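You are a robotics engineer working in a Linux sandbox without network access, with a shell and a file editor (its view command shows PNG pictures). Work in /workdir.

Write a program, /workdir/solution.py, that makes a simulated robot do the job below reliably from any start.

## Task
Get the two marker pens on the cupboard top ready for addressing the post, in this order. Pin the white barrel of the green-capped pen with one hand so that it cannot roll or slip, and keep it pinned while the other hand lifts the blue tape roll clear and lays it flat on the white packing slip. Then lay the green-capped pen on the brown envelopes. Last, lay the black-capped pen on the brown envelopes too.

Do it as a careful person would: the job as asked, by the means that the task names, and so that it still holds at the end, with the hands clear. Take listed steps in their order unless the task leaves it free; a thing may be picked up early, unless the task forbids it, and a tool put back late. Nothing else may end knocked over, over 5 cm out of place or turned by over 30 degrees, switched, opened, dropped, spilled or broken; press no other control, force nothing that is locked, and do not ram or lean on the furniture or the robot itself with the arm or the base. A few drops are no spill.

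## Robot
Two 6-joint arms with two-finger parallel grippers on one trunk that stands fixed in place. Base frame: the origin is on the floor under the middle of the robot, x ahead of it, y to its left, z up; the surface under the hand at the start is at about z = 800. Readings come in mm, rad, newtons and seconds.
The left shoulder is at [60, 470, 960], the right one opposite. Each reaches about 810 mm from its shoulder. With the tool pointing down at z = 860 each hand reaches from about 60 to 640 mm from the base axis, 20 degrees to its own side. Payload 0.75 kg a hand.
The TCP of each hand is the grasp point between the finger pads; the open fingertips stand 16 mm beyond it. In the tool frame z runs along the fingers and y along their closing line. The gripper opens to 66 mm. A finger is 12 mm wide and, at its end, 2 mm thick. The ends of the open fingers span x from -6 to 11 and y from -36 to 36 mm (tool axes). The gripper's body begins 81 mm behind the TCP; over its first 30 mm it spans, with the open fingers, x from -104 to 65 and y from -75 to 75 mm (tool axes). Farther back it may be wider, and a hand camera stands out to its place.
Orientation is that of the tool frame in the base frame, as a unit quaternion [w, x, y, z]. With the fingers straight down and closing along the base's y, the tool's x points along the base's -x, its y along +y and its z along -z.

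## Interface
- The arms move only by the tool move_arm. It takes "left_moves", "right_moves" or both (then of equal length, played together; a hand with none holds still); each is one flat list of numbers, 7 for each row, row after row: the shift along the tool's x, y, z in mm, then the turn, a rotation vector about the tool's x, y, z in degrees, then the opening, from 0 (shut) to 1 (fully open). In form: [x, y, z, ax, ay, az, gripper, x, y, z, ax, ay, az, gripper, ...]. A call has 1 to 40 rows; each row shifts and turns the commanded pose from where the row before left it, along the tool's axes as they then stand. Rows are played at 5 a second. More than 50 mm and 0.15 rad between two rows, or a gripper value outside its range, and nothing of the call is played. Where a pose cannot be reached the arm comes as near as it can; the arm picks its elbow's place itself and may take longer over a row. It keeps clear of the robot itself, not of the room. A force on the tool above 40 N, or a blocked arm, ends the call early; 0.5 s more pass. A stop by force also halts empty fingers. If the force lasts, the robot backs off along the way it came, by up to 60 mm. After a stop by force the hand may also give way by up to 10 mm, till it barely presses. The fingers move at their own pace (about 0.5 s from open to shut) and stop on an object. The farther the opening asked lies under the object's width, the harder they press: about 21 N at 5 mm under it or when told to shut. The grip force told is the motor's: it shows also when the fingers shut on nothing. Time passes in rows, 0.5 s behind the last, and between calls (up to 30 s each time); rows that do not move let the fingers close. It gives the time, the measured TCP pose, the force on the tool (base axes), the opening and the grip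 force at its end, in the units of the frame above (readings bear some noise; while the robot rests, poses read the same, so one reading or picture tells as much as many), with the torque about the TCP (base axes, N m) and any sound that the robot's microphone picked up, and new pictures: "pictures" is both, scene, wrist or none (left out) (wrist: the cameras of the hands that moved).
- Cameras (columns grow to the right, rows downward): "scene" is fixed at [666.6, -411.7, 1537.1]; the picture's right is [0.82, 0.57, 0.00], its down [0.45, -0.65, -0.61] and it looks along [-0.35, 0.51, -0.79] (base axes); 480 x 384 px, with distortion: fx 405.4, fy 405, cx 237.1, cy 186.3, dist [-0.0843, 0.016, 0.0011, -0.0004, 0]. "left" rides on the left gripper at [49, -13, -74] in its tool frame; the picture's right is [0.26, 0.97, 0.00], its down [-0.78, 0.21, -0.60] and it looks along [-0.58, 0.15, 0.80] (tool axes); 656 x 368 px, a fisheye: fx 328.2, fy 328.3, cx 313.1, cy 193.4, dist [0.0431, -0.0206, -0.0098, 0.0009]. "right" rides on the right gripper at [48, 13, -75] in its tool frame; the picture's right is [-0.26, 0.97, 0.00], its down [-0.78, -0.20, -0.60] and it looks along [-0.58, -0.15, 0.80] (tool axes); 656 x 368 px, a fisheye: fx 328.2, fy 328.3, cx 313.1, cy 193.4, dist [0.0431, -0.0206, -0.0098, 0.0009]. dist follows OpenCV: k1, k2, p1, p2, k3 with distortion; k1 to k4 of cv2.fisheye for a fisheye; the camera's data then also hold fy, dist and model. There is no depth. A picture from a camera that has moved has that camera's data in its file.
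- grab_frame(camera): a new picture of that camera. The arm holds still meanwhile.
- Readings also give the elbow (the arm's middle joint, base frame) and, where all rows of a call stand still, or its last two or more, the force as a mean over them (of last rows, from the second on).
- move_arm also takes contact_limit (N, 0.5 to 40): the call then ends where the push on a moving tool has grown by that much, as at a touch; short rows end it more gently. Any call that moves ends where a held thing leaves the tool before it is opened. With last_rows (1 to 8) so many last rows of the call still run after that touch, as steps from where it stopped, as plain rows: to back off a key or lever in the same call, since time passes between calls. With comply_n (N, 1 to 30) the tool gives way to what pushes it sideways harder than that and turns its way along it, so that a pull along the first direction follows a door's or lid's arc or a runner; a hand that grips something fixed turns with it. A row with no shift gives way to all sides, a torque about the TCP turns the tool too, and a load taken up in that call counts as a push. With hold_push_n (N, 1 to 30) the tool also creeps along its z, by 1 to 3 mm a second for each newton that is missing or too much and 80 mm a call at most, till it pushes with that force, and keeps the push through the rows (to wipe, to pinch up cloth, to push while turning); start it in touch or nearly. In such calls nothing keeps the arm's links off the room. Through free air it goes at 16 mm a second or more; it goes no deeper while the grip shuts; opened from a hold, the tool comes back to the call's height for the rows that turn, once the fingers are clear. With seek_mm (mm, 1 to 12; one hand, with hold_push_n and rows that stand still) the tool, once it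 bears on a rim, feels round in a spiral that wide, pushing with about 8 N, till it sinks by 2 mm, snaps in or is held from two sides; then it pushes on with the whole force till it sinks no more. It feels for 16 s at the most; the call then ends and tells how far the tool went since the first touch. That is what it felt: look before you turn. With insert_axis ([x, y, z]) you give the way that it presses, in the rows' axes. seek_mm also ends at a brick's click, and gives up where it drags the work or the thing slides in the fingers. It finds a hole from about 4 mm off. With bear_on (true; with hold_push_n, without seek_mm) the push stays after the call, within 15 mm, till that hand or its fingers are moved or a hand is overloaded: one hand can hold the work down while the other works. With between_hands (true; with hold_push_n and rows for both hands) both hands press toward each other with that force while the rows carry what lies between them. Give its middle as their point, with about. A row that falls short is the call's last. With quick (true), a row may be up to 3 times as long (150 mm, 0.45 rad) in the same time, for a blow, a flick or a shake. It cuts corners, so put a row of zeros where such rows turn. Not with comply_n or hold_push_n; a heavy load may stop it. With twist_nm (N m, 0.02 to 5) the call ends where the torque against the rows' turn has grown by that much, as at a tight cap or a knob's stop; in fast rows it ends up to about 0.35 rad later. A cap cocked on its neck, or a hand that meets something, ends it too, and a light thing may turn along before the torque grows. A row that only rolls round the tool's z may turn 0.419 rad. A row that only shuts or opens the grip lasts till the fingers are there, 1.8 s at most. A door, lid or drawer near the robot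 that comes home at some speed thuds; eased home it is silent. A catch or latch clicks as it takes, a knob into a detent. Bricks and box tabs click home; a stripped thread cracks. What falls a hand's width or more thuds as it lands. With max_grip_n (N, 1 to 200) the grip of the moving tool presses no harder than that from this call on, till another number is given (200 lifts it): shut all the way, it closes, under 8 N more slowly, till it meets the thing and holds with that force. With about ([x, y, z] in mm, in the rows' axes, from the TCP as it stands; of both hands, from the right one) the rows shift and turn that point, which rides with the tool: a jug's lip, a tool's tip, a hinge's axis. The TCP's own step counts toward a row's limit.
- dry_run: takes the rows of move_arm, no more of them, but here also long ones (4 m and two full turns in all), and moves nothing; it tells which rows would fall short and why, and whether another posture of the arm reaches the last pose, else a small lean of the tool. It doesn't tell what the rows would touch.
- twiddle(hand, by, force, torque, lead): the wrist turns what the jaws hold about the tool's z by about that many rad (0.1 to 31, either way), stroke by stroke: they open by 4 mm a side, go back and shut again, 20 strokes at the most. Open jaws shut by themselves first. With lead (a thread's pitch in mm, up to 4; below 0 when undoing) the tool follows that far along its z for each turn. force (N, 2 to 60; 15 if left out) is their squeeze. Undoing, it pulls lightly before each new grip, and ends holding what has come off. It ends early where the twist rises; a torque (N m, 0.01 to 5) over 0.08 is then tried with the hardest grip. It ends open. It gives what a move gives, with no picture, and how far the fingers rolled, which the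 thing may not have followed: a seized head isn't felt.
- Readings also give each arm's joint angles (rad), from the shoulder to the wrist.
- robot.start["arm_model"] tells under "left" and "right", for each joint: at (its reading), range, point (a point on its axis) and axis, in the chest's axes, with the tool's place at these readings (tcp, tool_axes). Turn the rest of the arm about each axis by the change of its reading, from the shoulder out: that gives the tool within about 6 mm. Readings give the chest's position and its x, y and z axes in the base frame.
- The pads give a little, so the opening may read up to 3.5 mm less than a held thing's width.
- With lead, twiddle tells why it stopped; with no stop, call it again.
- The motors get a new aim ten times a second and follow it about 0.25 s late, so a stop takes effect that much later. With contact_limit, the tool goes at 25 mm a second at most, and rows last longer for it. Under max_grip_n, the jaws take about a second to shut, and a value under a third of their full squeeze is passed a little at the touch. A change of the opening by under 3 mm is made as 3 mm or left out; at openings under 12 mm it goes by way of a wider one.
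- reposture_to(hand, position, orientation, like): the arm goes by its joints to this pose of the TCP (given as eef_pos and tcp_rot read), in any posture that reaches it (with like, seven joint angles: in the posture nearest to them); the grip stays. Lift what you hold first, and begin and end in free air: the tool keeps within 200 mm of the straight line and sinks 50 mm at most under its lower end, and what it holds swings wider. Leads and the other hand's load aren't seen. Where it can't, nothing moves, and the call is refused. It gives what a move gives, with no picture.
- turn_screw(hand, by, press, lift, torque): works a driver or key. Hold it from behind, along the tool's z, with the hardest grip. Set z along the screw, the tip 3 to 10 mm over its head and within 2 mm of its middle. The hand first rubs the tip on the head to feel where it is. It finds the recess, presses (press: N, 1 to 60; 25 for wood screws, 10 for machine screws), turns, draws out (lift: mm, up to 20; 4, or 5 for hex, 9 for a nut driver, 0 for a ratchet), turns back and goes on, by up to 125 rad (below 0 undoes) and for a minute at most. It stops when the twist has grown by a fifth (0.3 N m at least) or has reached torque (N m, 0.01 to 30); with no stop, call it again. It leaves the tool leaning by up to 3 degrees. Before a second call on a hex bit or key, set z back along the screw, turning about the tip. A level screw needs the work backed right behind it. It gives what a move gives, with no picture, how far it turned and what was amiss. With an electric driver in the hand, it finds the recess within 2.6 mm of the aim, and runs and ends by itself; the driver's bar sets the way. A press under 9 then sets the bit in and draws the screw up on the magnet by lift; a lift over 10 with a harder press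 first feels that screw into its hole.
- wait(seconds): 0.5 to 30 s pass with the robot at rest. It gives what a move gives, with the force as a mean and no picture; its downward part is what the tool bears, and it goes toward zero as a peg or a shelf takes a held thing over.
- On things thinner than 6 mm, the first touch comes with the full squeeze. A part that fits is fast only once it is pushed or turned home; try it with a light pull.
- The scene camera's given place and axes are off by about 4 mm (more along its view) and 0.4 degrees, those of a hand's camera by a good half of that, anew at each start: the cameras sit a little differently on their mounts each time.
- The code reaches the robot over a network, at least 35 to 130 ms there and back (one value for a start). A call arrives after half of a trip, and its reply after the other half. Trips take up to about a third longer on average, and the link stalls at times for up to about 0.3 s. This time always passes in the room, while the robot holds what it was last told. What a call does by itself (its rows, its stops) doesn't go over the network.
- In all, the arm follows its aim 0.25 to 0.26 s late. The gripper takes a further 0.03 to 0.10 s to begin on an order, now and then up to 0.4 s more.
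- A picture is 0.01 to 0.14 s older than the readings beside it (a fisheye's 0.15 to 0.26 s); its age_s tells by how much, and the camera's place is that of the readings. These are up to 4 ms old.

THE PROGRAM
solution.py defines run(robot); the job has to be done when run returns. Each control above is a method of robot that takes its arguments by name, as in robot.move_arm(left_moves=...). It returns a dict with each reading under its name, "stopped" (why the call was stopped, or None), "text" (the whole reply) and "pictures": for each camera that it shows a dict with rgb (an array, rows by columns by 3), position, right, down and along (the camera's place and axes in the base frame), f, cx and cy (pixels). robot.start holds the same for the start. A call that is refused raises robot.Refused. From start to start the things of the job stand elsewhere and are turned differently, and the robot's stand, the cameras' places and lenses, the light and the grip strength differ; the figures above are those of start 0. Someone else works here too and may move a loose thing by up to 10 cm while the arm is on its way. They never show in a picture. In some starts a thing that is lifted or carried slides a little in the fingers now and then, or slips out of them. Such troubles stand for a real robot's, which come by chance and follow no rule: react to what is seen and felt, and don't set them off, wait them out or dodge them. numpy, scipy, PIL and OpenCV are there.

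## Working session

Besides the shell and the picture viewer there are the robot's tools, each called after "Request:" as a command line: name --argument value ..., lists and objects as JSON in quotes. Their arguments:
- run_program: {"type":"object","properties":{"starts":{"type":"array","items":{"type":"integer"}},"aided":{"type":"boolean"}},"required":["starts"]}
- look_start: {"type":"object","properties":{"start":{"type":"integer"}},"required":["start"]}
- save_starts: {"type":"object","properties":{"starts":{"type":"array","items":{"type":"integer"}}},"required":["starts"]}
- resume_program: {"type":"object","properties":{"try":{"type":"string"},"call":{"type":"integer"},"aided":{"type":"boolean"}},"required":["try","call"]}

Start 0 reads:
clock: 0.0
left_eef_pos: [396.9, 205.6, 994.9]
left_tcp_rot: [-0.004, 0.001, 1.0, 0.004]
left_contact_force: [0.6, 0.2, -0.6]
left_torque: [0.0, 0.01, -0.02]
left_width: 66.0
left_finger_force: 0.1
left_joint angles: [0.667, 0.257, 0.0, 1.45, 0.0, 1.447, 0.663]
left_elbow: [164.8, 388.1, 1235.0]
right_eef_pos: [341.7, -90.1, 993.8]
right_tcp_rot: [-0.003, 0.0, 1.0, -0.005]
right_contact_force: [-0.5, -0.3, 0.2]
right_torque: [0.04, -0.05, 0.0]
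right_width: 66.0
right_finger_force: 0.2
right_joint angles: [0.934, 0.417, 0.0, 1.21, -0.002, 1.529, 0.932]
right_elbow: [165.1, -328.9, 1210.0]
chest position: [-0.1, -0.1, 959.8]
chest axes: [[1.0, 0.0, 0.0], [0.0, 1.0, 0.0], [0.0, 0.0, 1.0]]
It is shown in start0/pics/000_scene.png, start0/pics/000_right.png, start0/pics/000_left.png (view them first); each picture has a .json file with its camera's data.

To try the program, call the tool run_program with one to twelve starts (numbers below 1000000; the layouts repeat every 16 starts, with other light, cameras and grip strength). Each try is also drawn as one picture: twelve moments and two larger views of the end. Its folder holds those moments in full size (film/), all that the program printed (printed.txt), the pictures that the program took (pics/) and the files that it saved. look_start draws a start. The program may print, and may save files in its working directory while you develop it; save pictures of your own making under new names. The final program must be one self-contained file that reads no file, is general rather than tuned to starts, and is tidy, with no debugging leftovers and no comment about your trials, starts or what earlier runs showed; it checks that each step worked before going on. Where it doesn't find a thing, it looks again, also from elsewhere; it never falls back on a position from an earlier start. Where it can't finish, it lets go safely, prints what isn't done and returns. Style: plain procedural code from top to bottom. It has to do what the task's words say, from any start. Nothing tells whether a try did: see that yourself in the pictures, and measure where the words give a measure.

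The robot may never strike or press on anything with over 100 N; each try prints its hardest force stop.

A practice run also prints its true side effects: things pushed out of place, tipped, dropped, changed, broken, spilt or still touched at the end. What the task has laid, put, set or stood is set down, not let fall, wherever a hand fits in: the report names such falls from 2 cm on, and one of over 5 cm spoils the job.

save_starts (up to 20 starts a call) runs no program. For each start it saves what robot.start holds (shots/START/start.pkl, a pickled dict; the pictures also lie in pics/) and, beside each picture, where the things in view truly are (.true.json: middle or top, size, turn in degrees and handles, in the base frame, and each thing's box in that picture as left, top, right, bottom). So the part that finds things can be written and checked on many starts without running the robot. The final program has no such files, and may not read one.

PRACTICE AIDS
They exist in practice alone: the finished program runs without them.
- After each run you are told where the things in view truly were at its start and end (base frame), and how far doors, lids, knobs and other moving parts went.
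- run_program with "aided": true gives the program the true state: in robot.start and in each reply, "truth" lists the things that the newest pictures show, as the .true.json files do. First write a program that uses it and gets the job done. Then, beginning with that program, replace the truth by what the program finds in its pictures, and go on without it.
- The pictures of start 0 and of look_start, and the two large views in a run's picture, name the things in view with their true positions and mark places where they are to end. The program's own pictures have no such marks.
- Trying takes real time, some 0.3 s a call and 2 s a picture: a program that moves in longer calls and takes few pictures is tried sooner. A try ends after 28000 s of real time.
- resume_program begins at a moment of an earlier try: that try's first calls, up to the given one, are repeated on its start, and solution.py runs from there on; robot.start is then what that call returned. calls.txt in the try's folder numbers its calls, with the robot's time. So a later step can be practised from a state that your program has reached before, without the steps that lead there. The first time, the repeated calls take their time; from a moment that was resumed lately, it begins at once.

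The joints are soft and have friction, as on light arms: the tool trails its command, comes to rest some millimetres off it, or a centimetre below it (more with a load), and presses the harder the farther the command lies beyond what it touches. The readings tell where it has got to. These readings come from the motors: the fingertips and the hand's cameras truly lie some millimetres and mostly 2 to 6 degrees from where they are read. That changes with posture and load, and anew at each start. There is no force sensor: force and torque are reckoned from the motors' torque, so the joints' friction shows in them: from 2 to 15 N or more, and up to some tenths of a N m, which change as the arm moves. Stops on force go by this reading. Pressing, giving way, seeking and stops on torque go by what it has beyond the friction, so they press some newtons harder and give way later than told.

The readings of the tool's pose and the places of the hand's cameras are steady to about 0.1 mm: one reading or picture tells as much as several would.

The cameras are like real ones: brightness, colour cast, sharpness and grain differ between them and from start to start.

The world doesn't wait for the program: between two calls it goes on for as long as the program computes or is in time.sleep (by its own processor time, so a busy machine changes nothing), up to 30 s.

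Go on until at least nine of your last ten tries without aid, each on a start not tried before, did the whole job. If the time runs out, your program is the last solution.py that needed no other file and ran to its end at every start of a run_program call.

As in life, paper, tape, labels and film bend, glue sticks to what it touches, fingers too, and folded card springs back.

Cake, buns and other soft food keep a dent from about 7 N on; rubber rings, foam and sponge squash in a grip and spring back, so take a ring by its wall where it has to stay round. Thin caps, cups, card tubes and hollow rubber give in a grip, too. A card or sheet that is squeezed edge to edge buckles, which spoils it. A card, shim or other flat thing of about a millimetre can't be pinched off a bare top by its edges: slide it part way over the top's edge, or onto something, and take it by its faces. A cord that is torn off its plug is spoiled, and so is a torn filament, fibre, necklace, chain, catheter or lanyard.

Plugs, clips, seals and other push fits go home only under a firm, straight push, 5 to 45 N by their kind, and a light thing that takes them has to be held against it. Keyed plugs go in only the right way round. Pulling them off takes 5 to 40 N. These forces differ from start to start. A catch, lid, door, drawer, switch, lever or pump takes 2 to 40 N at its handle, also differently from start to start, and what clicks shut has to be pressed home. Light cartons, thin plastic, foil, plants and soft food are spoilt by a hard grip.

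```bash
cd /workdir; ls -laR . | head -50; for f in start0/pics/*.json; do echo $f; cat $f; echo; done; nproc; free -g; python3 -c "import cv2, numpy, scipy; print(cv2.__version__, numpy.__version__, scipy.__version__)"; python3 --version; pip list 2>/dev/null
```

```text
.:
total 16
drwxr-xr-x  4 agent agent 4096 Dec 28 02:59 .
drwxr-xr-x 22 root  root  4096 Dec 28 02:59 ..
drwxr-xr-x  2 agent agent 4096 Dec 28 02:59 pics
drwxr-xr-x  3 agent agent 4096 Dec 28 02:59 start0

./pics:
total 8
drwxr-xr-x 2 agent agent 4096 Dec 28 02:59 .
drwxr-xr-x 4 agent agent 4096 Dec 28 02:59 ..

./start0:
total 12
drwxr-xr-x 3 agent agent 4096 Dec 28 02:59 .
drwxr-xr-x 4 agent agent 4096 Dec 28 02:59 ..
drwxr-xr-x 2 agent agent 4096 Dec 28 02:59 pics

./start0/pics:
total 928
drwxr-xr-x 2 agent agent   4096 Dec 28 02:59 .
drwxr-xr-x 3 agent agent   4096 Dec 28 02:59 ..
-rw-r--r-- 1 agent agent    272 Jan  1  1970 000_left.json
-rw-r--r-- 1 agent agent 340401 Jan  1  1970 000_left.png
-rw-r--r-- 1 agent agent    274 Jan  1  1970 000_right.json
-rw-r--r-- 1 agent agent 298904 Jan  1  1970 000_right.png
-rw-r--r-- 1 agent agent    274 Jan  1  1970 000_scene.json
-rw-r--r-- 1 agent agent 284059 Jan  1  1970 000_scene.png
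start0/pics/000_left.json
{"position": [349.0, 192.5, 1069.5], "right": [-0.2548, 0.967, 0.0106], "down": [0.7812, 0.1993, 0.5916], "along": [0.5699, 0.1591, -0.8062], "f": 328.2, "cx": 313.1, "cy": 193.4, "fy": 328.3, "dist": [0.0431, -0.0206, -0.0098, 0.0009], "model": "fisheye", "age_s": 0.203}
start0/pics/000_right.json
{"position": [294.8, -76.2, 1069.1], "right": [0.2542, 0.967, -0.0118], "down": [0.7797, -0.1978, 0.5941], "along": [0.5722, -0.1603, -0.8043], "f": 328.2, "cx": 313.1, "cy": 193.4, "fy": 328.3, "dist": [0.0431, -0.0206, -0.0098, 0.0009], "model": "fisheye", "age_s": 0.173}
start0/pics/000_scene.json
{"position": [666.6, -411.7, 1537.1], "right": [0.8242, 0.5664, 0.0], "down": [0.4471, -0.6506, -0.6139], "along": [-0.3477, 0.5059, -0.7894], "f": 405.4, "cx": 237.1, "cy": 186.3, "fy": 405.0, "dist": [-0.0843, 0.016, 0.0011, -0.0004, 0], "model": "radial", "age_s": 0.052}
2
               total        used        free      shared  buff/cache   available
Mem:               3           0           3           0           0           3
Swap:              0           0           0
4.12.0 2.3.5 1.16.1
Python 3.13.15
```

View /workdir/start0/pics/000_scene.png

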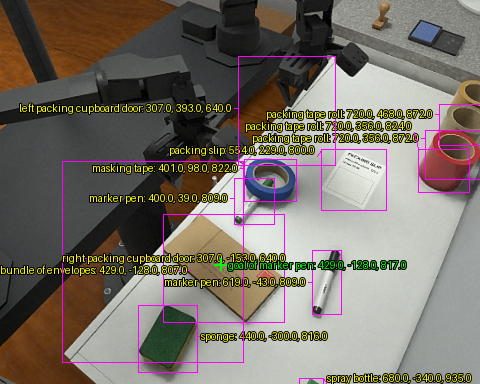

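View /workdir/start0/pics/000_right.png

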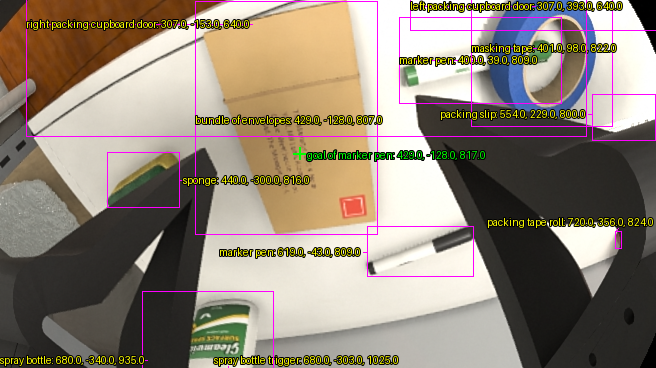

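View /workdir/start0/pics/000_left.png

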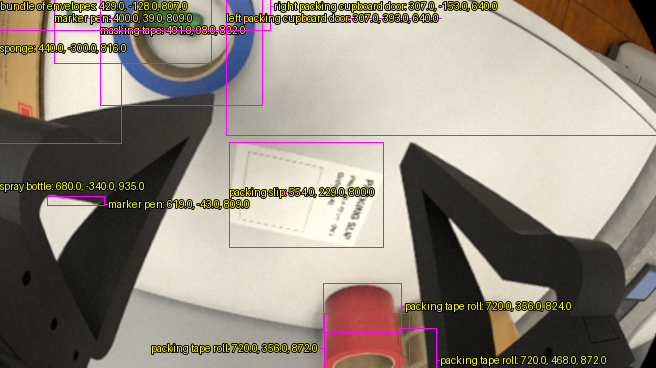

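Request:
save_starts --starts '[0,1,2,3,4,5,6,7,8,9,10,11,12,13,14,15]'

```text
shots/0: start.pkl, pics/000_scene.true.json, pics/000_right.true.json, pics/000_left.true.json
shots/1: start.pkl, pics/000_scene.true.json, pics/000_right.true.json, pics/000_left.true.json
shots/2: start.pkl, pics/000_scene.true.json, pics/000_right.true.json, pics/000_left.true.json
shots/3: start.pkl, pics/000_scene.true.json, pics/000_right.true.json, pics/000_left.true.json
shots/4: start.pkl, pics/000_scene.true.json, pics/000_right.true.json, pics/000_left.true.json
shots/5: start.pkl, pics/000_scene.true.json, pics/000_right.true.json, pics/000_left.true.json
shots/6: start.pkl, pics/000_scene.true.json, pics/000_right.true.json, pics/000_left.true.json
shots/7: start.pkl, pics/000_scene.true.json, pics/000_right.true.json, pics/000_left.true.json
shots/8: start.pkl, pics/000_scene.true.json, pics/000_right.true.json, pics/000_left.true.json
shots/9: start.pkl, pics/000_scene.true.json, pics/000_right.true.json, pics/000_left.true.json
shots/10: start.pkl, pics/000_scene.true.json, pics/000_right.true.json, pics/000_left.true.json
shots/11: start.pkl, pics/000_scene.true.json, pics/000_right.true.json, pics/000_left.true.json
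shots/12: start.pkl, pics/000_scene.true.json, pics/000_right.true.json, pics/000_left.true.json
shots/13: start.pkl, pics/000_scene.true.json, pics/000_right.true.json, pics/000_left.true.json
shots/14: start.pkl, pics/000_scene.true.json, pics/000_right.true.json, pics/000_left.true.json
shots/15: start.pkl, pics/000_scene.true.json, pics/000_right.true.json, pics/000_left.true.json
```

```bash
cd /workdir; ls -R shots/0; cat shots/0/pics/000_scene.true.json; echo; python3 -c "
import pickle, pprint
import numpy as np
s=pickle.load(open('shots/0/start.pkl','rb'))
for k,v in s.items():
    if k=='pictures':
        for c,p in v.items():
            print(c,{kk:(vv if kk!='rgb' else vv.shape) for kk,vv in p.items()})
    else:
        print(k,':'); pprint.pprint(v, width=200)
"
```

```text
shots/0:
pics
start.pkl

shots/0/pics:
000_left.json
000_left.png
000_left.true.json
000_right.json
000_right.png
000_right.true.json
000_scene.json
000_scene.png
000_scene.true.json
{"time_s": 0.0, "things": [{"name": "marker pen", "centre": [400.0, 39.0, 809.0], "size": [135.0, 20.0, 18.0], "yaw": 90.0, "tilt": 0, "foot_top_z": [800.0, 818.0], "box": [234, 178, 274, 224]}, {"name": "masking tape", "centre": [401.0, 98.0, 822.0], "size": [112.0, 112.0, 25.0], "yaw": -89.0, "tilt": 11, "foot_top_z": [797.0, 847.0], "box": [244, 159, 296, 201]}, {"name": "packing slip", "centre": [554.0, 229.0, 800.0], "size": [105.0, 148.0, 0.0], "yaw": 1.0, "tilt": 0, "foot_top_z": [800.0, 800.0], "box": [321, 149, 386, 210]}, {"name": "bundle of envelopes", "centre": [429.0, -128.0, 807.0], "size": [224.0, 114.0, 14.0], "yaw": -7.0, "tilt": 0, "foot_top_z": [800.0, 814.0], "box": [163, 214, 284, 322]}, {"name": "marker pen", "centre": [619.0, -43.0, 809.0], "size": [135.0, 20.0, 18.0], "yaw": 101.0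, "tilt": 0, "foot_top_z": [800.0, 818.0], "box": [312, 250, 341, 314]}, {"name": "sponge", "centre": [440.0, -300.0, 816.0], "corners": [[477.0, -339.0, 803.0], [462.0, -251.0, 803.0], [403.0, -261.0, 803.0], [418.0, -349.0, 817.0]], "top_z": 832.0, "box": [138, 305, 197, 372]}, {"name": "right packing cupboard door", "centre": [307.0, -153.0, 640.0], "handles": [[260.0, 73.0, 670.0]], "moves": "turns", "axis": [0.0, 0.0, 1.0], "pivot": [298.0, -429.0, 640.0], "now": 0.0, "shut_open": [0.0, 108.0], "box": [62, 161, 243, 362]}, {"name": "packing tape roll", "centre": [720.0, 356.0, 872.0], "size": [104.0, 104.0, 48.0], "yaw": -90.0, "tilt": 0, "foot_top_z": [848.0, 896.0], "box": [425, 130, 480, 179]}, {"name": "packing tape roll", "centre": [720.0, 356.0, 824.0], "size": [104.0, 104.0, 48.0], "yaw": -90.0, "tilt": 0, "foot_top_z": [800.0, 848.0], "box": [418, 149, 469, 192]}, {"name": "spray bottle trigger", "centre": [680.0, -303.0, 1025.0], "handles": [[680.0, -296.0, 1020.0]], "moves": "turns", "axis": [-1.0, 0.0, 0.0], "pivot": [680.0, -307.0, 1048.0], "now": -0.0, "shut_open": [0.0, 20.0]}, {"name": "left packing cupboard door", "centre": [307.0, 393.0, 640.0], "handles": [[260.0, 166.0, 670.0]], "moves": "turns", "axis": [0.0, 0.0, -1.0], "pivot": [298.0, 668.0, 640.0], "now": 0.0, "shut_open": [0.0, 108.0], "box": [238, 56, 335, 165]}, {"name": "spray bottle", "centre": [680.0, -340.0, 935.0], "size": [111.0, 58.0, 270.0], "yaw": -90.0, "tilt": 0, "foot_top_z": [800.0, 1070.0], "box": [299, 378, 323, 390]}, {"name": "packing tape roll", "centre": [720.0, 468.0, 872.0], "size": [104.0, 104.0, 48.0], "yaw": -90.0, "tilt": 0, "foot_top_z": [848.0, 896.0], "box": [439, 104, 489, 145]}]}
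stopped :
None
text :
('clock: 0.0\n'
 'left_eef_pos: [396.9, 205.6, 994.9]\n'
 'left_tcp_rot: [-0.004, 0.001, 1.0, 0.004]\n'
 'left_contact_force: [0.6, 0.2, -0.6]\n'
 'left_torque: [0.0, 0.01, -0.02]\n'
 'left_width: 66.0\n'
 'left_finger_force: 0.1\n'
 'left_joint angles: [0.667, 0.257, 0.0, 1.45, 0.0, 1.447, 0.663]\n'
 'left_elbow: [164.8, 388.1, 1235.0]\n'
 'right_eef_pos: [341.7, -90.1, 993.8]\n'
 'right_tcp_rot: [-0.003, 0.0, 1.0, -0.005]\n'
 'right_contact_force: [-0.5, -0.3, 0.2]\n'
 'right_torque: [0.04, -0.05, 0.0]\n'
 'right_width: 66.0\n'
 'right_finger_force: 0.2\n'
 'right_joint angles: [0.934, 0.417, 0.0, 1.21, -0.002, 1.529, 0.932]\n'
 'right_elbow: [165.1, -328.9, 1210.0]\n'
 'chest position: [-0.1, -0.1, 959.8]\n'
 'chest axes: [[1.0, 0.0, 0.0], [0.0, 1.0, 0.0], [0.0, 0.0, 1.0]]')
clock :
0.0
left_eef_pos :
[396.9, 205.6, 994.9]
left_tcp_rot :
[-0.004, 0.001, 1.0, 0.004]
left_contact_force :
[0.6, 0.2, -0.6]
left_torque :
[0.0, 0.01, -0.02]
left_width :
66.0
left_finger_force :
0.1
left_joint angles :
[0.667, 0.257, 0.0, 1.45, 0.0, 1.447, 0.663]
left_elbow :
[164.8, 388.1, 1235.0]
right_eef_pos :
[341.7, -90.1, 993.8]
right_tcp_rot :
[-0.003, 0.0, 1.0, -0.005]
right_contact_force :
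[-0.5, -0.3, 0.2]
right_torque :
[0.04, -0.05, 0.0]
right_width :
66.0
right_finger_force :
0.2
right_joint angles :
[0.934, 0.417, 0.0, 1.21, -0.002, 1.529, 0.932]
right_elbow :
[165.1, -328.9, 1210.0]
chest position :
[-0.1, -0.1, 959.8]
chest axes :
[[1.0, 0.0, 0.0], [0.0, 1.0, 0.0], [0.0, 0.0, 1.0]]
scene {'position': array([ 666.6, -411.7, 1537.1]), 'right': array([0.8242, 0.5664, 0.    ]), 'down': array([ 0.4471, -0.6506, -0.6139]), 'along': array([-0.3477,  0.5059, -0.7894]), 'f': 405.4, 'cx': 237.1, 'cy': 186.3, 'fy': 405.0, 'dist': array([-0.0843,  0.016 ,  0.0011, -0.0004,  0.    ]), 'model': 'radial', 'age_s': 0.052, 'rgb': (384, 480, 3)}
right {'position': array([ 294.8,  -76.2, 1069.1]), 'right': array([ 0.2542,  0.967 , -0.0118]), 'down': array([ 0.7797, -0.1978,  0.5941]), 'along': array([ 0.5722, -0.1603, -0.8043]), 'f': 328.2, 'cx': 313.1, 'cy': 193.4, 'fy': 328.3, 'dist': array([ 0.0431, -0.0206, -0.0098,  0.0009]), 'model': 'fisheye', 'age_s': 0.173, 'rgb': (368, 656, 3)}
left {'position': array([ 349. ,  192.5, 1069.5]), 'right': array([-0.2548,  0.967 ,  0.0106]), 'down': array([0.7812, 0.1993, 0.5916]), 'along': array([ 0.5699,  0.1591, -0.8062]), 'f': 328.2, 'cx': 313.1, 'cy': 193.4, 'fy': 328.3, 'dist': array([ 0.0431, -0.0206, -0.0098,  0.0009]), 'model': 'fisheye', 'age_s': 0.203, 'rgb': (368, 656, 3)}
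arm_model :
{'left': {'at': [0.66602, 0.25587, 0.0, 1.45072, -0.00035, 1.44758, 0.66305],
          'axis': [[0.0, 0.0, -1.0], [0.6178, 0.7863, 0.0], [0.0, 0.0, 0.0], [0.6178, 0.7863, 0.0], [-0.7791, 0.6121, 0.1354], [0.6179, 0.7863, 0.0003], [0.0097, -0.008, 0.9999]],
          'point': [[60.0, 470.0, -48.0], [60.0, 470.0, 0.0], [60.0, 470.0, 0.0], [165.0, 387.5, 275.2], [320.8, 265.1, 248.1], [398.7, 203.9, 234.6], [397.7, 204.7, 129.8]],
          'range': [[-3.05433, 3.05433], [-1.81514, 1.22173], [0.0, 0.0], [0.03491, 3.10669], [-3.05433, 3.05433], [-1.8326, 2.19911], [-3.05433, 3.05433]],
          'slides': [False, False, False, False, False, False, False],
          'tcp': [396.9, 205.5, 34.8],
          'tool_axes': [[-1.0, 0.0021, 0.0089], [0.0022, 1.0, 0.008], [-0.0089, 0.008, -0.9999]]},
 'right': {'at': [0.93305, 0.41748, 0.0, 1.20882, -0.00105, 1.52856, 0.93148],
           'axis': [[0.0, 0.0, 1.0], [-0.8035, 0.5954, 0.0], [0.0, 0.0, 0.0], [-0.8035, 0.5954, 0.0], [0.5944, 0.8022, -0.0555], [-0.8035, 0.5953, -0.001], [-0.0071, -0.0113, -0.9999]],
           'point': [[60.0, -470.0, -48.1], [60.0, -470.0, 0.0], [60.0, -470.0, 0.0], [164.8, -328.5, 250.1], [283.7, -168.1, 239.0], [343.2, -87.9, 233.4], [342.4, -89.1, 128.7]],
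           'range': [[-3.05433, 3.05433], [-1.81514, 1.22173], [0.0, 0.0], [0.03491, 3.10669], [-3.05433, 3.05433], [-1.8326, 2.19911], [-3.05433, 3.05433]],
           'slides': [False, False, False, False, False, False, False],
           'tcp': [341.8, -90.1, 33.7],
           'tool_axes': [[-1.0, -0.0008, 0.0063], [-0.0009, 0.9999, -0.0113], [-0.0063, -0.0113, -0.9999]]}}
```

```bash
cd /workdir; mkdir -p dev; cat > dev/mont.py <<'E'
import pickle, numpy as np, json
from PIL import Image, ImageDraw
for grp in range(4):
    W=Image.new('RGB',(2*960,2*768))
    for i in range(4):
        k=grp*4+i
        s=pickle.load(open(f'shots/{k}/start.pkl','rb'))
        im=Image.fromarray(s['pictures']['scene']['rgb']).resize((960,768),Image.BICUBIC)
        ImageDraw.Draw(im).text((5,5),str(k),fill=(255,255,0))
        W.paste(im,((i%2)*960,(i//2)*768))
    W.save(f'dev/scene{grp}.png')
for k in range(16):
    s=pickle.load(open(f'shots/{k}/start.pkl','rb'))
    print('---',k, s['left_eef_pos'], s['right_eef_pos'], s['pictures']['scene']['position'], s['pictures']['scene']['along'], s['pictures']['scene']['f'])
    th={}
    for c in ['scene','left','right']:
        for t in json.load(open(f'shots/{k}/pics/000_{c}.true.json'))['things']:
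            th[(t['name'],tuple(t['centre']))]=t
    for (n,c),t in sorted(th.items()):
        if 'door' in n or 'trigger' in n: continue
        print('  ',n,c,t.get('size'),t.get('yaw'),t.get('tilt'),t.get('foot_top_z'))
E
python3 dev/mont.py
```

```text
--- 0 [396.9, 205.6, 994.9] [341.7, -90.1, 993.8] [ 666.6 -411.7 1537.1] [-0.3477  0.5059 -0.7894] 405.4
   bundle of envelopes (429.0, -128.0, 807.0) [224.0, 114.0, 14.0] -7.0 0 [800.0, 814.0]
   marker pen (400.0, 39.0, 809.0) [135.0, 20.0, 18.0] 90.0 0 [800.0, 818.0]
   marker pen (619.0, -43.0, 809.0) [135.0, 20.0, 18.0] 101.0 0 [800.0, 818.0]
   masking tape (401.0, 98.0, 822.0) [112.0, 112.0, 25.0] -89.0 11 [797.0, 847.0]
   packing slip (554.0, 229.0, 800.0) [105.0, 148.0, 0.0] 1.0 0 [800.0, 800.0]
   packing tape roll (720.0, 356.0, 824.0) [104.0, 104.0, 48.0] -90.0 0 [800.0, 848.0]
   packing tape roll (720.0, 356.0, 872.0) [104.0, 104.0, 48.0] -90.0 0 [848.0, 896.0]
   packing tape roll (720.0, 468.0, 872.0) [104.0, 104.0, 48.0] -90.0 0 [848.0, 896.0]
   sponge (440.0, -300.0, 816.0) None None None None
   spray bottle (680.0, -340.0, 935.0) [111.0, 58.0, 270.0] -90.0 0 [800.0, 1070.0]
--- 1 [426.1, 317.3, 1047.9] [347.1, -66.3, 993.3] [ 722.6  624.  1613.1] [-0.3    -0.5192 -0.8003] 417.0
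   bundle of envelopes (510.0, -100.0, 807.0) [224.0, 114.0, 14.0] 0.0 0 [800.0, 814.0]
   marker pen (450.0, 89.0, 809.0) [135.0, 20.0, 18.0] 90.0 0 [800.0, 818.0]
   marker pen (602.0, 55.0, 809.0) [135.0, 20.0, 18.0] -91.0 0 [800.0, 818.0]
   masking tape (451.0, 148.0, 822.0) [112.0, 112.0, 25.0] -89.0 11 [797.0, 847.0]
   packing slip (557.0, 381.0, 800.0) [105.0, 148.0, 0.0] 127.0 0 [800.0, 800.0]
   packing tape roll (770.0, 406.0, 824.0) [104.0, 104.0, 48.0] -90.0 0 [800.0, 848.0]
   packing tape roll (770.0, 406.0, 872.0) [104.0, 104.0, 48.0] -90.0 0 [848.0, 896.0]
   packing tape roll (770.0, 518.0, 872.0) [104.0, 104.0, 48.0] -90.0 0 [848.0, 896.0]
   sponge (490.0, -250.0, 816.0) None None None None
--- 2 [362.2, 209.7, 1019.1] [335.8, -110.9, 994.5] [ 590.9  856.6 1767.4] [-0.1741 -0.6752 -0.7168] 484.1
   bundle of envelopes (445.0, -166.0, 807.0) [224.0, 114.0, 14.0] 2.0 0 [800.0, 814.0]
   marker pen (400.0, 39.0, 809.0) [135.0, 20.0, 18.0] 90.0 0 [800.0, 818.0]
   marker pen (604.0, 99.0, 809.0) [135.0, 20.0, 18.0] -98.0 0 [800.0, 818.0]
   masking tape (401.0, 98.0, 822.0) [112.0, 112.0, 25.0] -89.0 11 [797.0, 847.0]
   packing slip (476.0, 228.0, 800.0) [105.0, 148.0, 0.0] -49.0 0 [800.0, 800.0]
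   packing tape roll (720.0, 356.0, 824.0) [104.0, 104.0, 48.0] -90.0 0 [800.0, 848.0]
   packing tape roll (720.0, 356.0, 872.0) [104.0, 104.0, 48.0] -90.0 0 [848.0, 896.0]
   sponge (440.0, -300.0, 816.0) None None None None
   spray bottle (680.0, -340.0, 935.0) [111.0, 58.0, 270.0] -90.0 0 [800.0, 1070.0]
--- 3 [262.0, 124.7, 1086.0] [346.3, -72.8, 993.9] [ 330.5  729.1 1381.7] [ 0.0413 -0.8136 -0.58  ] 422.8
   bundle of envelopes (456.0, -165.0, 807.0) [224.0, 114.0, 14.0] 3.0 0 [800.0, 814.0]
   marker pen (400.0, 39.0, 809.0) [135.0, 20.0, 18.0] 90.0 0 [800.0, 818.0]
   marker pen (573.0, 52.0, 809.0) [135.0, 20.0, 18.0] -7.0 0 [800.0, 818.0]
   masking tape (400.0, 98.0, 823.0) [112.0, 112.0, 25.0] -90.0 11 [798.0, 847.0]
   packing slip (432.0, 218.0, 800.0) [105.0, 148.0, 0.0] -31.0 0 [800.0, 800.0]
   sponge (440.0, -300.0, 816.0) None None None None
   spray bottle (680.0, -340.0, 935.0) [111.0, 58.0, 270.0] -90.0 0 [800.0, 1070.0]
--- 4 [296.8, 194.3, 1122.3] [349.8, -53.6, 993.8] [ 515.8 1053.6 1580.6] [-0.1013 -0.8197 -0.5637] 484.1
   bundle of envelopes (472.0, -137.0, 807.0) [224.0, 114.0, 14.0] 24.0 0 [800.0, 814.0]
   marker pen (400.0, 39.0, 809.0) [135.0, 20.0, 18.0] 90.0 0 [800.0, 818.0]
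   marker pen (591.0, 105.0, 809.0) [135.0, 20.0, 18.0] -150.0 0 [800.0, 818.0]
   masking tape (401.0, 98.0, 822.0) [112.0, 112.0, 25.0] -89.0 11 [797.0, 847.0]
   packing slip (462.0, 258.0, 800.0) [105.0, 148.0, 0.0] 117.0 0 [800.0, 800.0]
   sponge (440.0, -300.0, 816.0) None None None None
   spray bottle (680.0, -340.0, 935.0) [111.0, 58.0, 270.0] -90.0 0 [800.0, 1070.0]
--- 5 [318.0, 155.3, 1070.0] [328.8, -131.5, 1055.8] [ 341.1 -762.7 1809.9] [ 0.0356  0.6421 -0.7658] 484.1
   bundle of envelopes (434.0, -186.0, 807.0) [224.0, 114.0, 14.0] 172.0 0 [800.0, 814.0]
   marker pen (400.0, -11.0, 809.0) [135.0, 20.0, 18.0] 90.0 0 [800.0, 818.0]
   marker pen (584.0, -59.0, 809.0) [135.0, 20.0, 18.0] -162.0 0 [800.0, 818.0]
   masking tape (401.0, 48.0, 822.0) [112.0, 112.0, 25.0] -89.0 11 [797.0, 847.0]
   packing slip (528.0, 159.0, 800.0) [105.0, 148.0, 0.0] -152.0 0 [800.0, 800.0]
   sponge (440.0, -350.0, 816.0) None None None None
--- 6 [331.6, 124.2, 1020.9] [341.3, -95.6, 1019.2] [ 477.8 -530.  1575.9] [-0.1235  0.6074 -0.7848] 392.6
   bundle of envelopes (485.0, -188.0, 807.0) [224.0, 114.0, 14.0] 177.0 0 [800.0, 814.0]
   marker pen (400.0, -11.0, 809.0) [135.0, 20.0, 18.0] 90.0 0 [800.0, 818.0]
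   marker pen (544.0, -44.0, 809.0) [135.0, 20.0, 18.0] -116.0 0 [800.0, 818.0]
   masking tape (401.0, 48.0, 822.0) [112.0, 112.0, 25.0] -89.0 11 [797.0, 847.0]
   packing slip (566.0, 275.0, 800.0) [105.0, 148.0, 0.0] 83.0 0 [800.0, 800.0]
   sponge (440.0, -350.0, 816.0) None None None None
--- 7 [312.0, 168.3, 1064.0] [344.5, -83.0, 1033.7] [ 211.4  762.5 1409.8] [ 0.2696 -0.7742 -0.5727] 455.7
   bundle of envelopes (506.0, -128.0, 807.0) [224.0, 114.0, 14.0] 174.0 0 [800.0, 814.0]
   marker pen (400.0, 39.0, 809.0) [135.0, 20.0, 18.0] 90.0 0 [800.0, 818.0]
   marker pen (549.0, 60.0, 809.0) [135.0, 20.0, 18.0] -111.0 0 [800.0, 818.0]
   masking tape (401.0, 98.0, 822.0) [112.0, 112.0, 25.0] -89.0 11 [797.0, 847.0]
   packing slip (568.0, 284.0, 800.0) [105.0, 148.0, 0.0] 74.0 0 [800.0, 800.0]
   sponge (440.0, -300.0, 816.0) None None None None
   spray bottle (680.0, -340.0, 935.0) [111.0, 58.0, 270.0] -90.0 0 [800.0, 1070.0]
--- 8 [323.9, 143.9, 994.7] [342.1, -90.4, 994.1] [ 574.2  685.7 1389.6] [-0.219  -0.7669 -0.6033] 423.5
   bundle of envelopes (436.0, -144.0, 807.0) [224.0, 114.0, 14.0] 180.0 0 [800.0, 814.0]
   marker pen (400.0, 39.0, 809.0) [135.0, 20.0, 18.0] 90.0 0 [800.0, 818.0]
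   marker pen (600.0, -5.0, 809.0) [135.0, 20.0, 18.0] 149.0 0 [800.0, 818.0]
   masking tape (401.0, 98.0, 822.0) [112.0, 112.0, 25.0] -89.0 11 [797.0, 847.0]
   packing slip (533.0, 216.0, 800.0) [105.0, 148.0, 0.0] 46.0 0 [800.0, 800.0]
   sponge (440.0, -300.0, 816.0) None None None None
   spray bottle (680.0, -340.0, 935.0) [111.0, 58.0, 270.0] -90.0 0 [800.0, 1070.0]
--- 9 [338.5, 103.5, 994.0] [355.5, -221.0, 1074.4] [ 579.6  439.3 1628.2] [-0.1717 -0.554  -0.8147] 417.5
   bundle of envelopes (500.0, -291.0, 807.0) [224.0, 114.0, 14.0] -169.0 0 [800.0, 814.0]
   marker pen (450.0, -111.0, 809.0) [135.0, 20.0, 18.0] 90.0 0 [800.0, 818.0]
   marker pen (707.0, -172.0, 809.0) [135.0, 20.0, 18.0] -21.0 0 [800.0, 818.0]
   masking tape (451.0, -52.0, 822.0) [112.0, 112.0, 25.0] -89.0 11 [797.0, 847.0]
   packing slip (463.0, 152.0, 800.0) [105.0, 148.0, 0.0] -20.0 0 [800.0, 800.0]
   sponge (490.0, -450.0, 816.0) None None None None
--- 10 [346.8, 72.0, 993.2] [372.6, -189.8, 1028.0] [ 626.3  517.6 1582.4] [-0.2024 -0.6026 -0.7719] 384.4
   bundle of envelopes (499.0, -303.0, 807.0) [224.0, 114.0, 14.0] -171.0 0 [800.0, 814.0]
   marker pen (450.0, -111.0, 809.0) [135.0, 20.0, 18.0] 90.0 0 [800.0, 818.0]
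   marker pen (679.0, -133.0, 809.0) [135.0, 20.0, 18.0] 51.0 0 [800.0, 818.0]
   masking tape (451.0, -52.0, 822.0) [112.0, 112.0, 25.0] -89.0 11 [797.0, 847.0]
   packing slip (553.0, 216.0, 800.0) [105.0, 148.0, 0.0] 107.0 0 [800.0, 800.0]
   sponge (490.0, -450.0, 816.0) None None None None
--- 11 [308.2, 175.4, 1079.2] [278.7, -79.5, 1077.5] [ 501.5  713.  1482. ] [-0.1389 -0.7283 -0.671 ] 437.1
   bundle of envelopes (536.0, -141.0, 807.0) [224.0, 114.0, 14.0] -108.0 0 [800.0, 814.0]
   marker pen (400.0, -11.0, 809.0) [135.0, 20.0, 18.0] 90.0 0 [800.0, 818.0]
   marker pen (534.0, 60.0, 809.0) [135.0, 20.0, 18.0] -63.0 0 [800.0, 818.0]
   masking tape (401.0, 48.0, 822.0) [112.0, 112.0, 25.0] -89.0 11 [797.0, 847.0]
   packing slip (521.0, 252.0, 800.0) [105.0, 148.0, 0.0] 67.0 0 [800.0, 800.0]
   sponge (440.0, -350.0, 816.0) None None None None
--- 12 [379.3, 280.6, 1021.5] [280.3, -74.6, 1053.9] [ 620.5 -432.5 1618.5] [-0.208   0.5155 -0.8312] 386.7
   bundle of envelopes (557.0, -100.0, 807.0) [224.0, 114.0, 14.0] 101.0 0 [800.0, 814.0]
   marker pen (400.0, 39.0, 809.0) [135.0, 20.0, 18.0] 90.0 0 [800.0, 818.0]
   marker pen (601.0, 124.0, 809.0) [135.0, 20.0, 18.0] -159.0 0 [800.0, 818.0]
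   masking tape (401.0, 98.0, 822.0) [112.0, 112.0, 25.0] -89.0 11 [797.0, 847.0]
   packing slip (415.0, 260.0, 800.0) [105.0, 148.0, 0.0] 153.0 0 [800.0, 800.0]
   packing tape roll (720.0, 356.0, 824.0) [104.0, 104.0, 48.0] -90.0 0 [800.0, 848.0]
   packing tape roll (720.0, 356.0, 872.0) [104.0, 104.0, 48.0] -90.0 0 [848.0, 896.0]
   packing tape roll (720.0, 468.0, 824.0) [104.0, 104.0, 48.0] -90.0 0 [800.0, 848.0]
   packing tape roll (720.0, 468.0, 872.0) [104.0, 104.0, 48.0] -90.0 0 [848.0, 896.0]
   sponge (440.0, -300.0, 816.0) None None None None
--- 13 [441.1, 368.4, 1053.6] [341.5, -93.0, 993.9] [-273.6  903.8 2251.6] [ 0.3759 -0.4765 -0.7948] 484.1
   bundle of envelopes (501.0, -139.0, 807.0) [224.0, 114.0, 14.0] 3.0 0 [800.0, 814.0]
   marker pen (400.0, 39.0, 809.0) [135.0, 20.0, 18.0] 90.0 0 [800.0, 818.0]
   marker pen (517.0, 103.0, 809.0) [135.0, 20.0, 18.0] 76.0 0 [800.0, 818.0]
   masking tape (401.0, 98.0, 822.0) [112.0, 112.0, 25.0] -89.0 11 [797.0, 847.0]
   packing slip (404.0, 377.0, 800.0) [105.0, 148.0, 0.0] 35.0 0 [800.0, 800.0]
   packing tape roll (720.0, 356.0, 824.0) [104.0, 104.0, 48.0] -90.0 0 [800.0, 848.0]
   packing tape roll (720.0, 356.0, 872.0) [104.0, 104.0, 48.0] -90.0 0 [848.0, 896.0]
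   packing tape roll (720.0, 468.0, 824.0) [104.0, 104.0, 48.0] -90.0 0 [800.0, 848.0]
   packing tape roll (720.0, 468.0, 872.0) [104.0, 104.0, 48.0] -90.0 0 [848.0, 896.0]
   packing tape roll (720.0, 580.0, 824.0) [104.0, 104.0, 48.0] -90.0 0 [800.0, 848.0]
   packing tape roll (720.0, 580.0, 872.0) [104.0, 104.0, 48.0] -90.0 0 [848.0, 896.0]
   rubber stamp (380.0, 770.0, 909.0) [62.0, 32.0, 78.0] -90.0 0 [870.0, 948.0]
   sponge (440.0, -300.0, 816.0) None None None None
   spray bottle (680.0, -340.0, 935.0) [111.0, 58.0, 270.0] -90.0 0 [800.0, 1070.0]
--- 14 [320.4, 152.2, 1034.4] [338.9, -103.5, 1034.3] [ 456.6  662.4 1580. ] [-0.0162 -0.637  -0.7707] 404.1
   bundle of envelopes (489.0, -127.0, 807.0) [224.0, 114.0, 14.0] 176.0 0 [800.0, 814.0]
   marker pen (400.0, 39.0, 809.0) [135.0, 20.0, 18.0] 90.0 0 [800.0, 818.0]
   marker pen (570.0, -10.0, 809.0) [135.0, 20.0, 18.0] -24.0 0 [800.0, 818.0]
   masking tape (401.0, 98.0, 822.0) [112.0, 112.0, 25.0] -89.0 11 [797.0, 847.0]
   packing slip (552.0, 288.0, 800.0) [105.0, 148.0, 0.0] -149.0 0 [800.0, 800.0]
   sponge (440.0, -300.0, 816.0) None None None None
   spray bottle (680.0, -340.0, 935.0) [111.0, 58.0, 270.0] -90.0 0 [800.0, 1070.0]
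--- 15 [357.3, 218.0, 1038.7] [351.6, -41.0, 993.1] [ 224.7  771.6 1502.7] [ 0.2639 -0.6888 -0.6752] 407.9
   bundle of envelopes (510.0, -100.0, 807.0) [224.0, 114.0, 14.0] 0.0 0 [800.0, 814.0]
   marker pen (450.0, 89.0, 809.0) [135.0, 20.0, 18.0] 90.0 0 [800.0, 818.0]
   marker pen (601.0, 84.0, 809.0) [135.0, 20.0, 18.0] 15.0 0 [800.0, 818.0]
   masking tape (451.0, 148.0, 822.0) [112.0, 112.0, 25.0] -89.0 11 [797.0, 847.0]
   packing slip (570.0, 401.0, 800.0) [105.0, 148.0, 0.0] -101.0 0 [800.0, 800.0]
   sponge (490.0, -250.0, 816.0) None None None None
```

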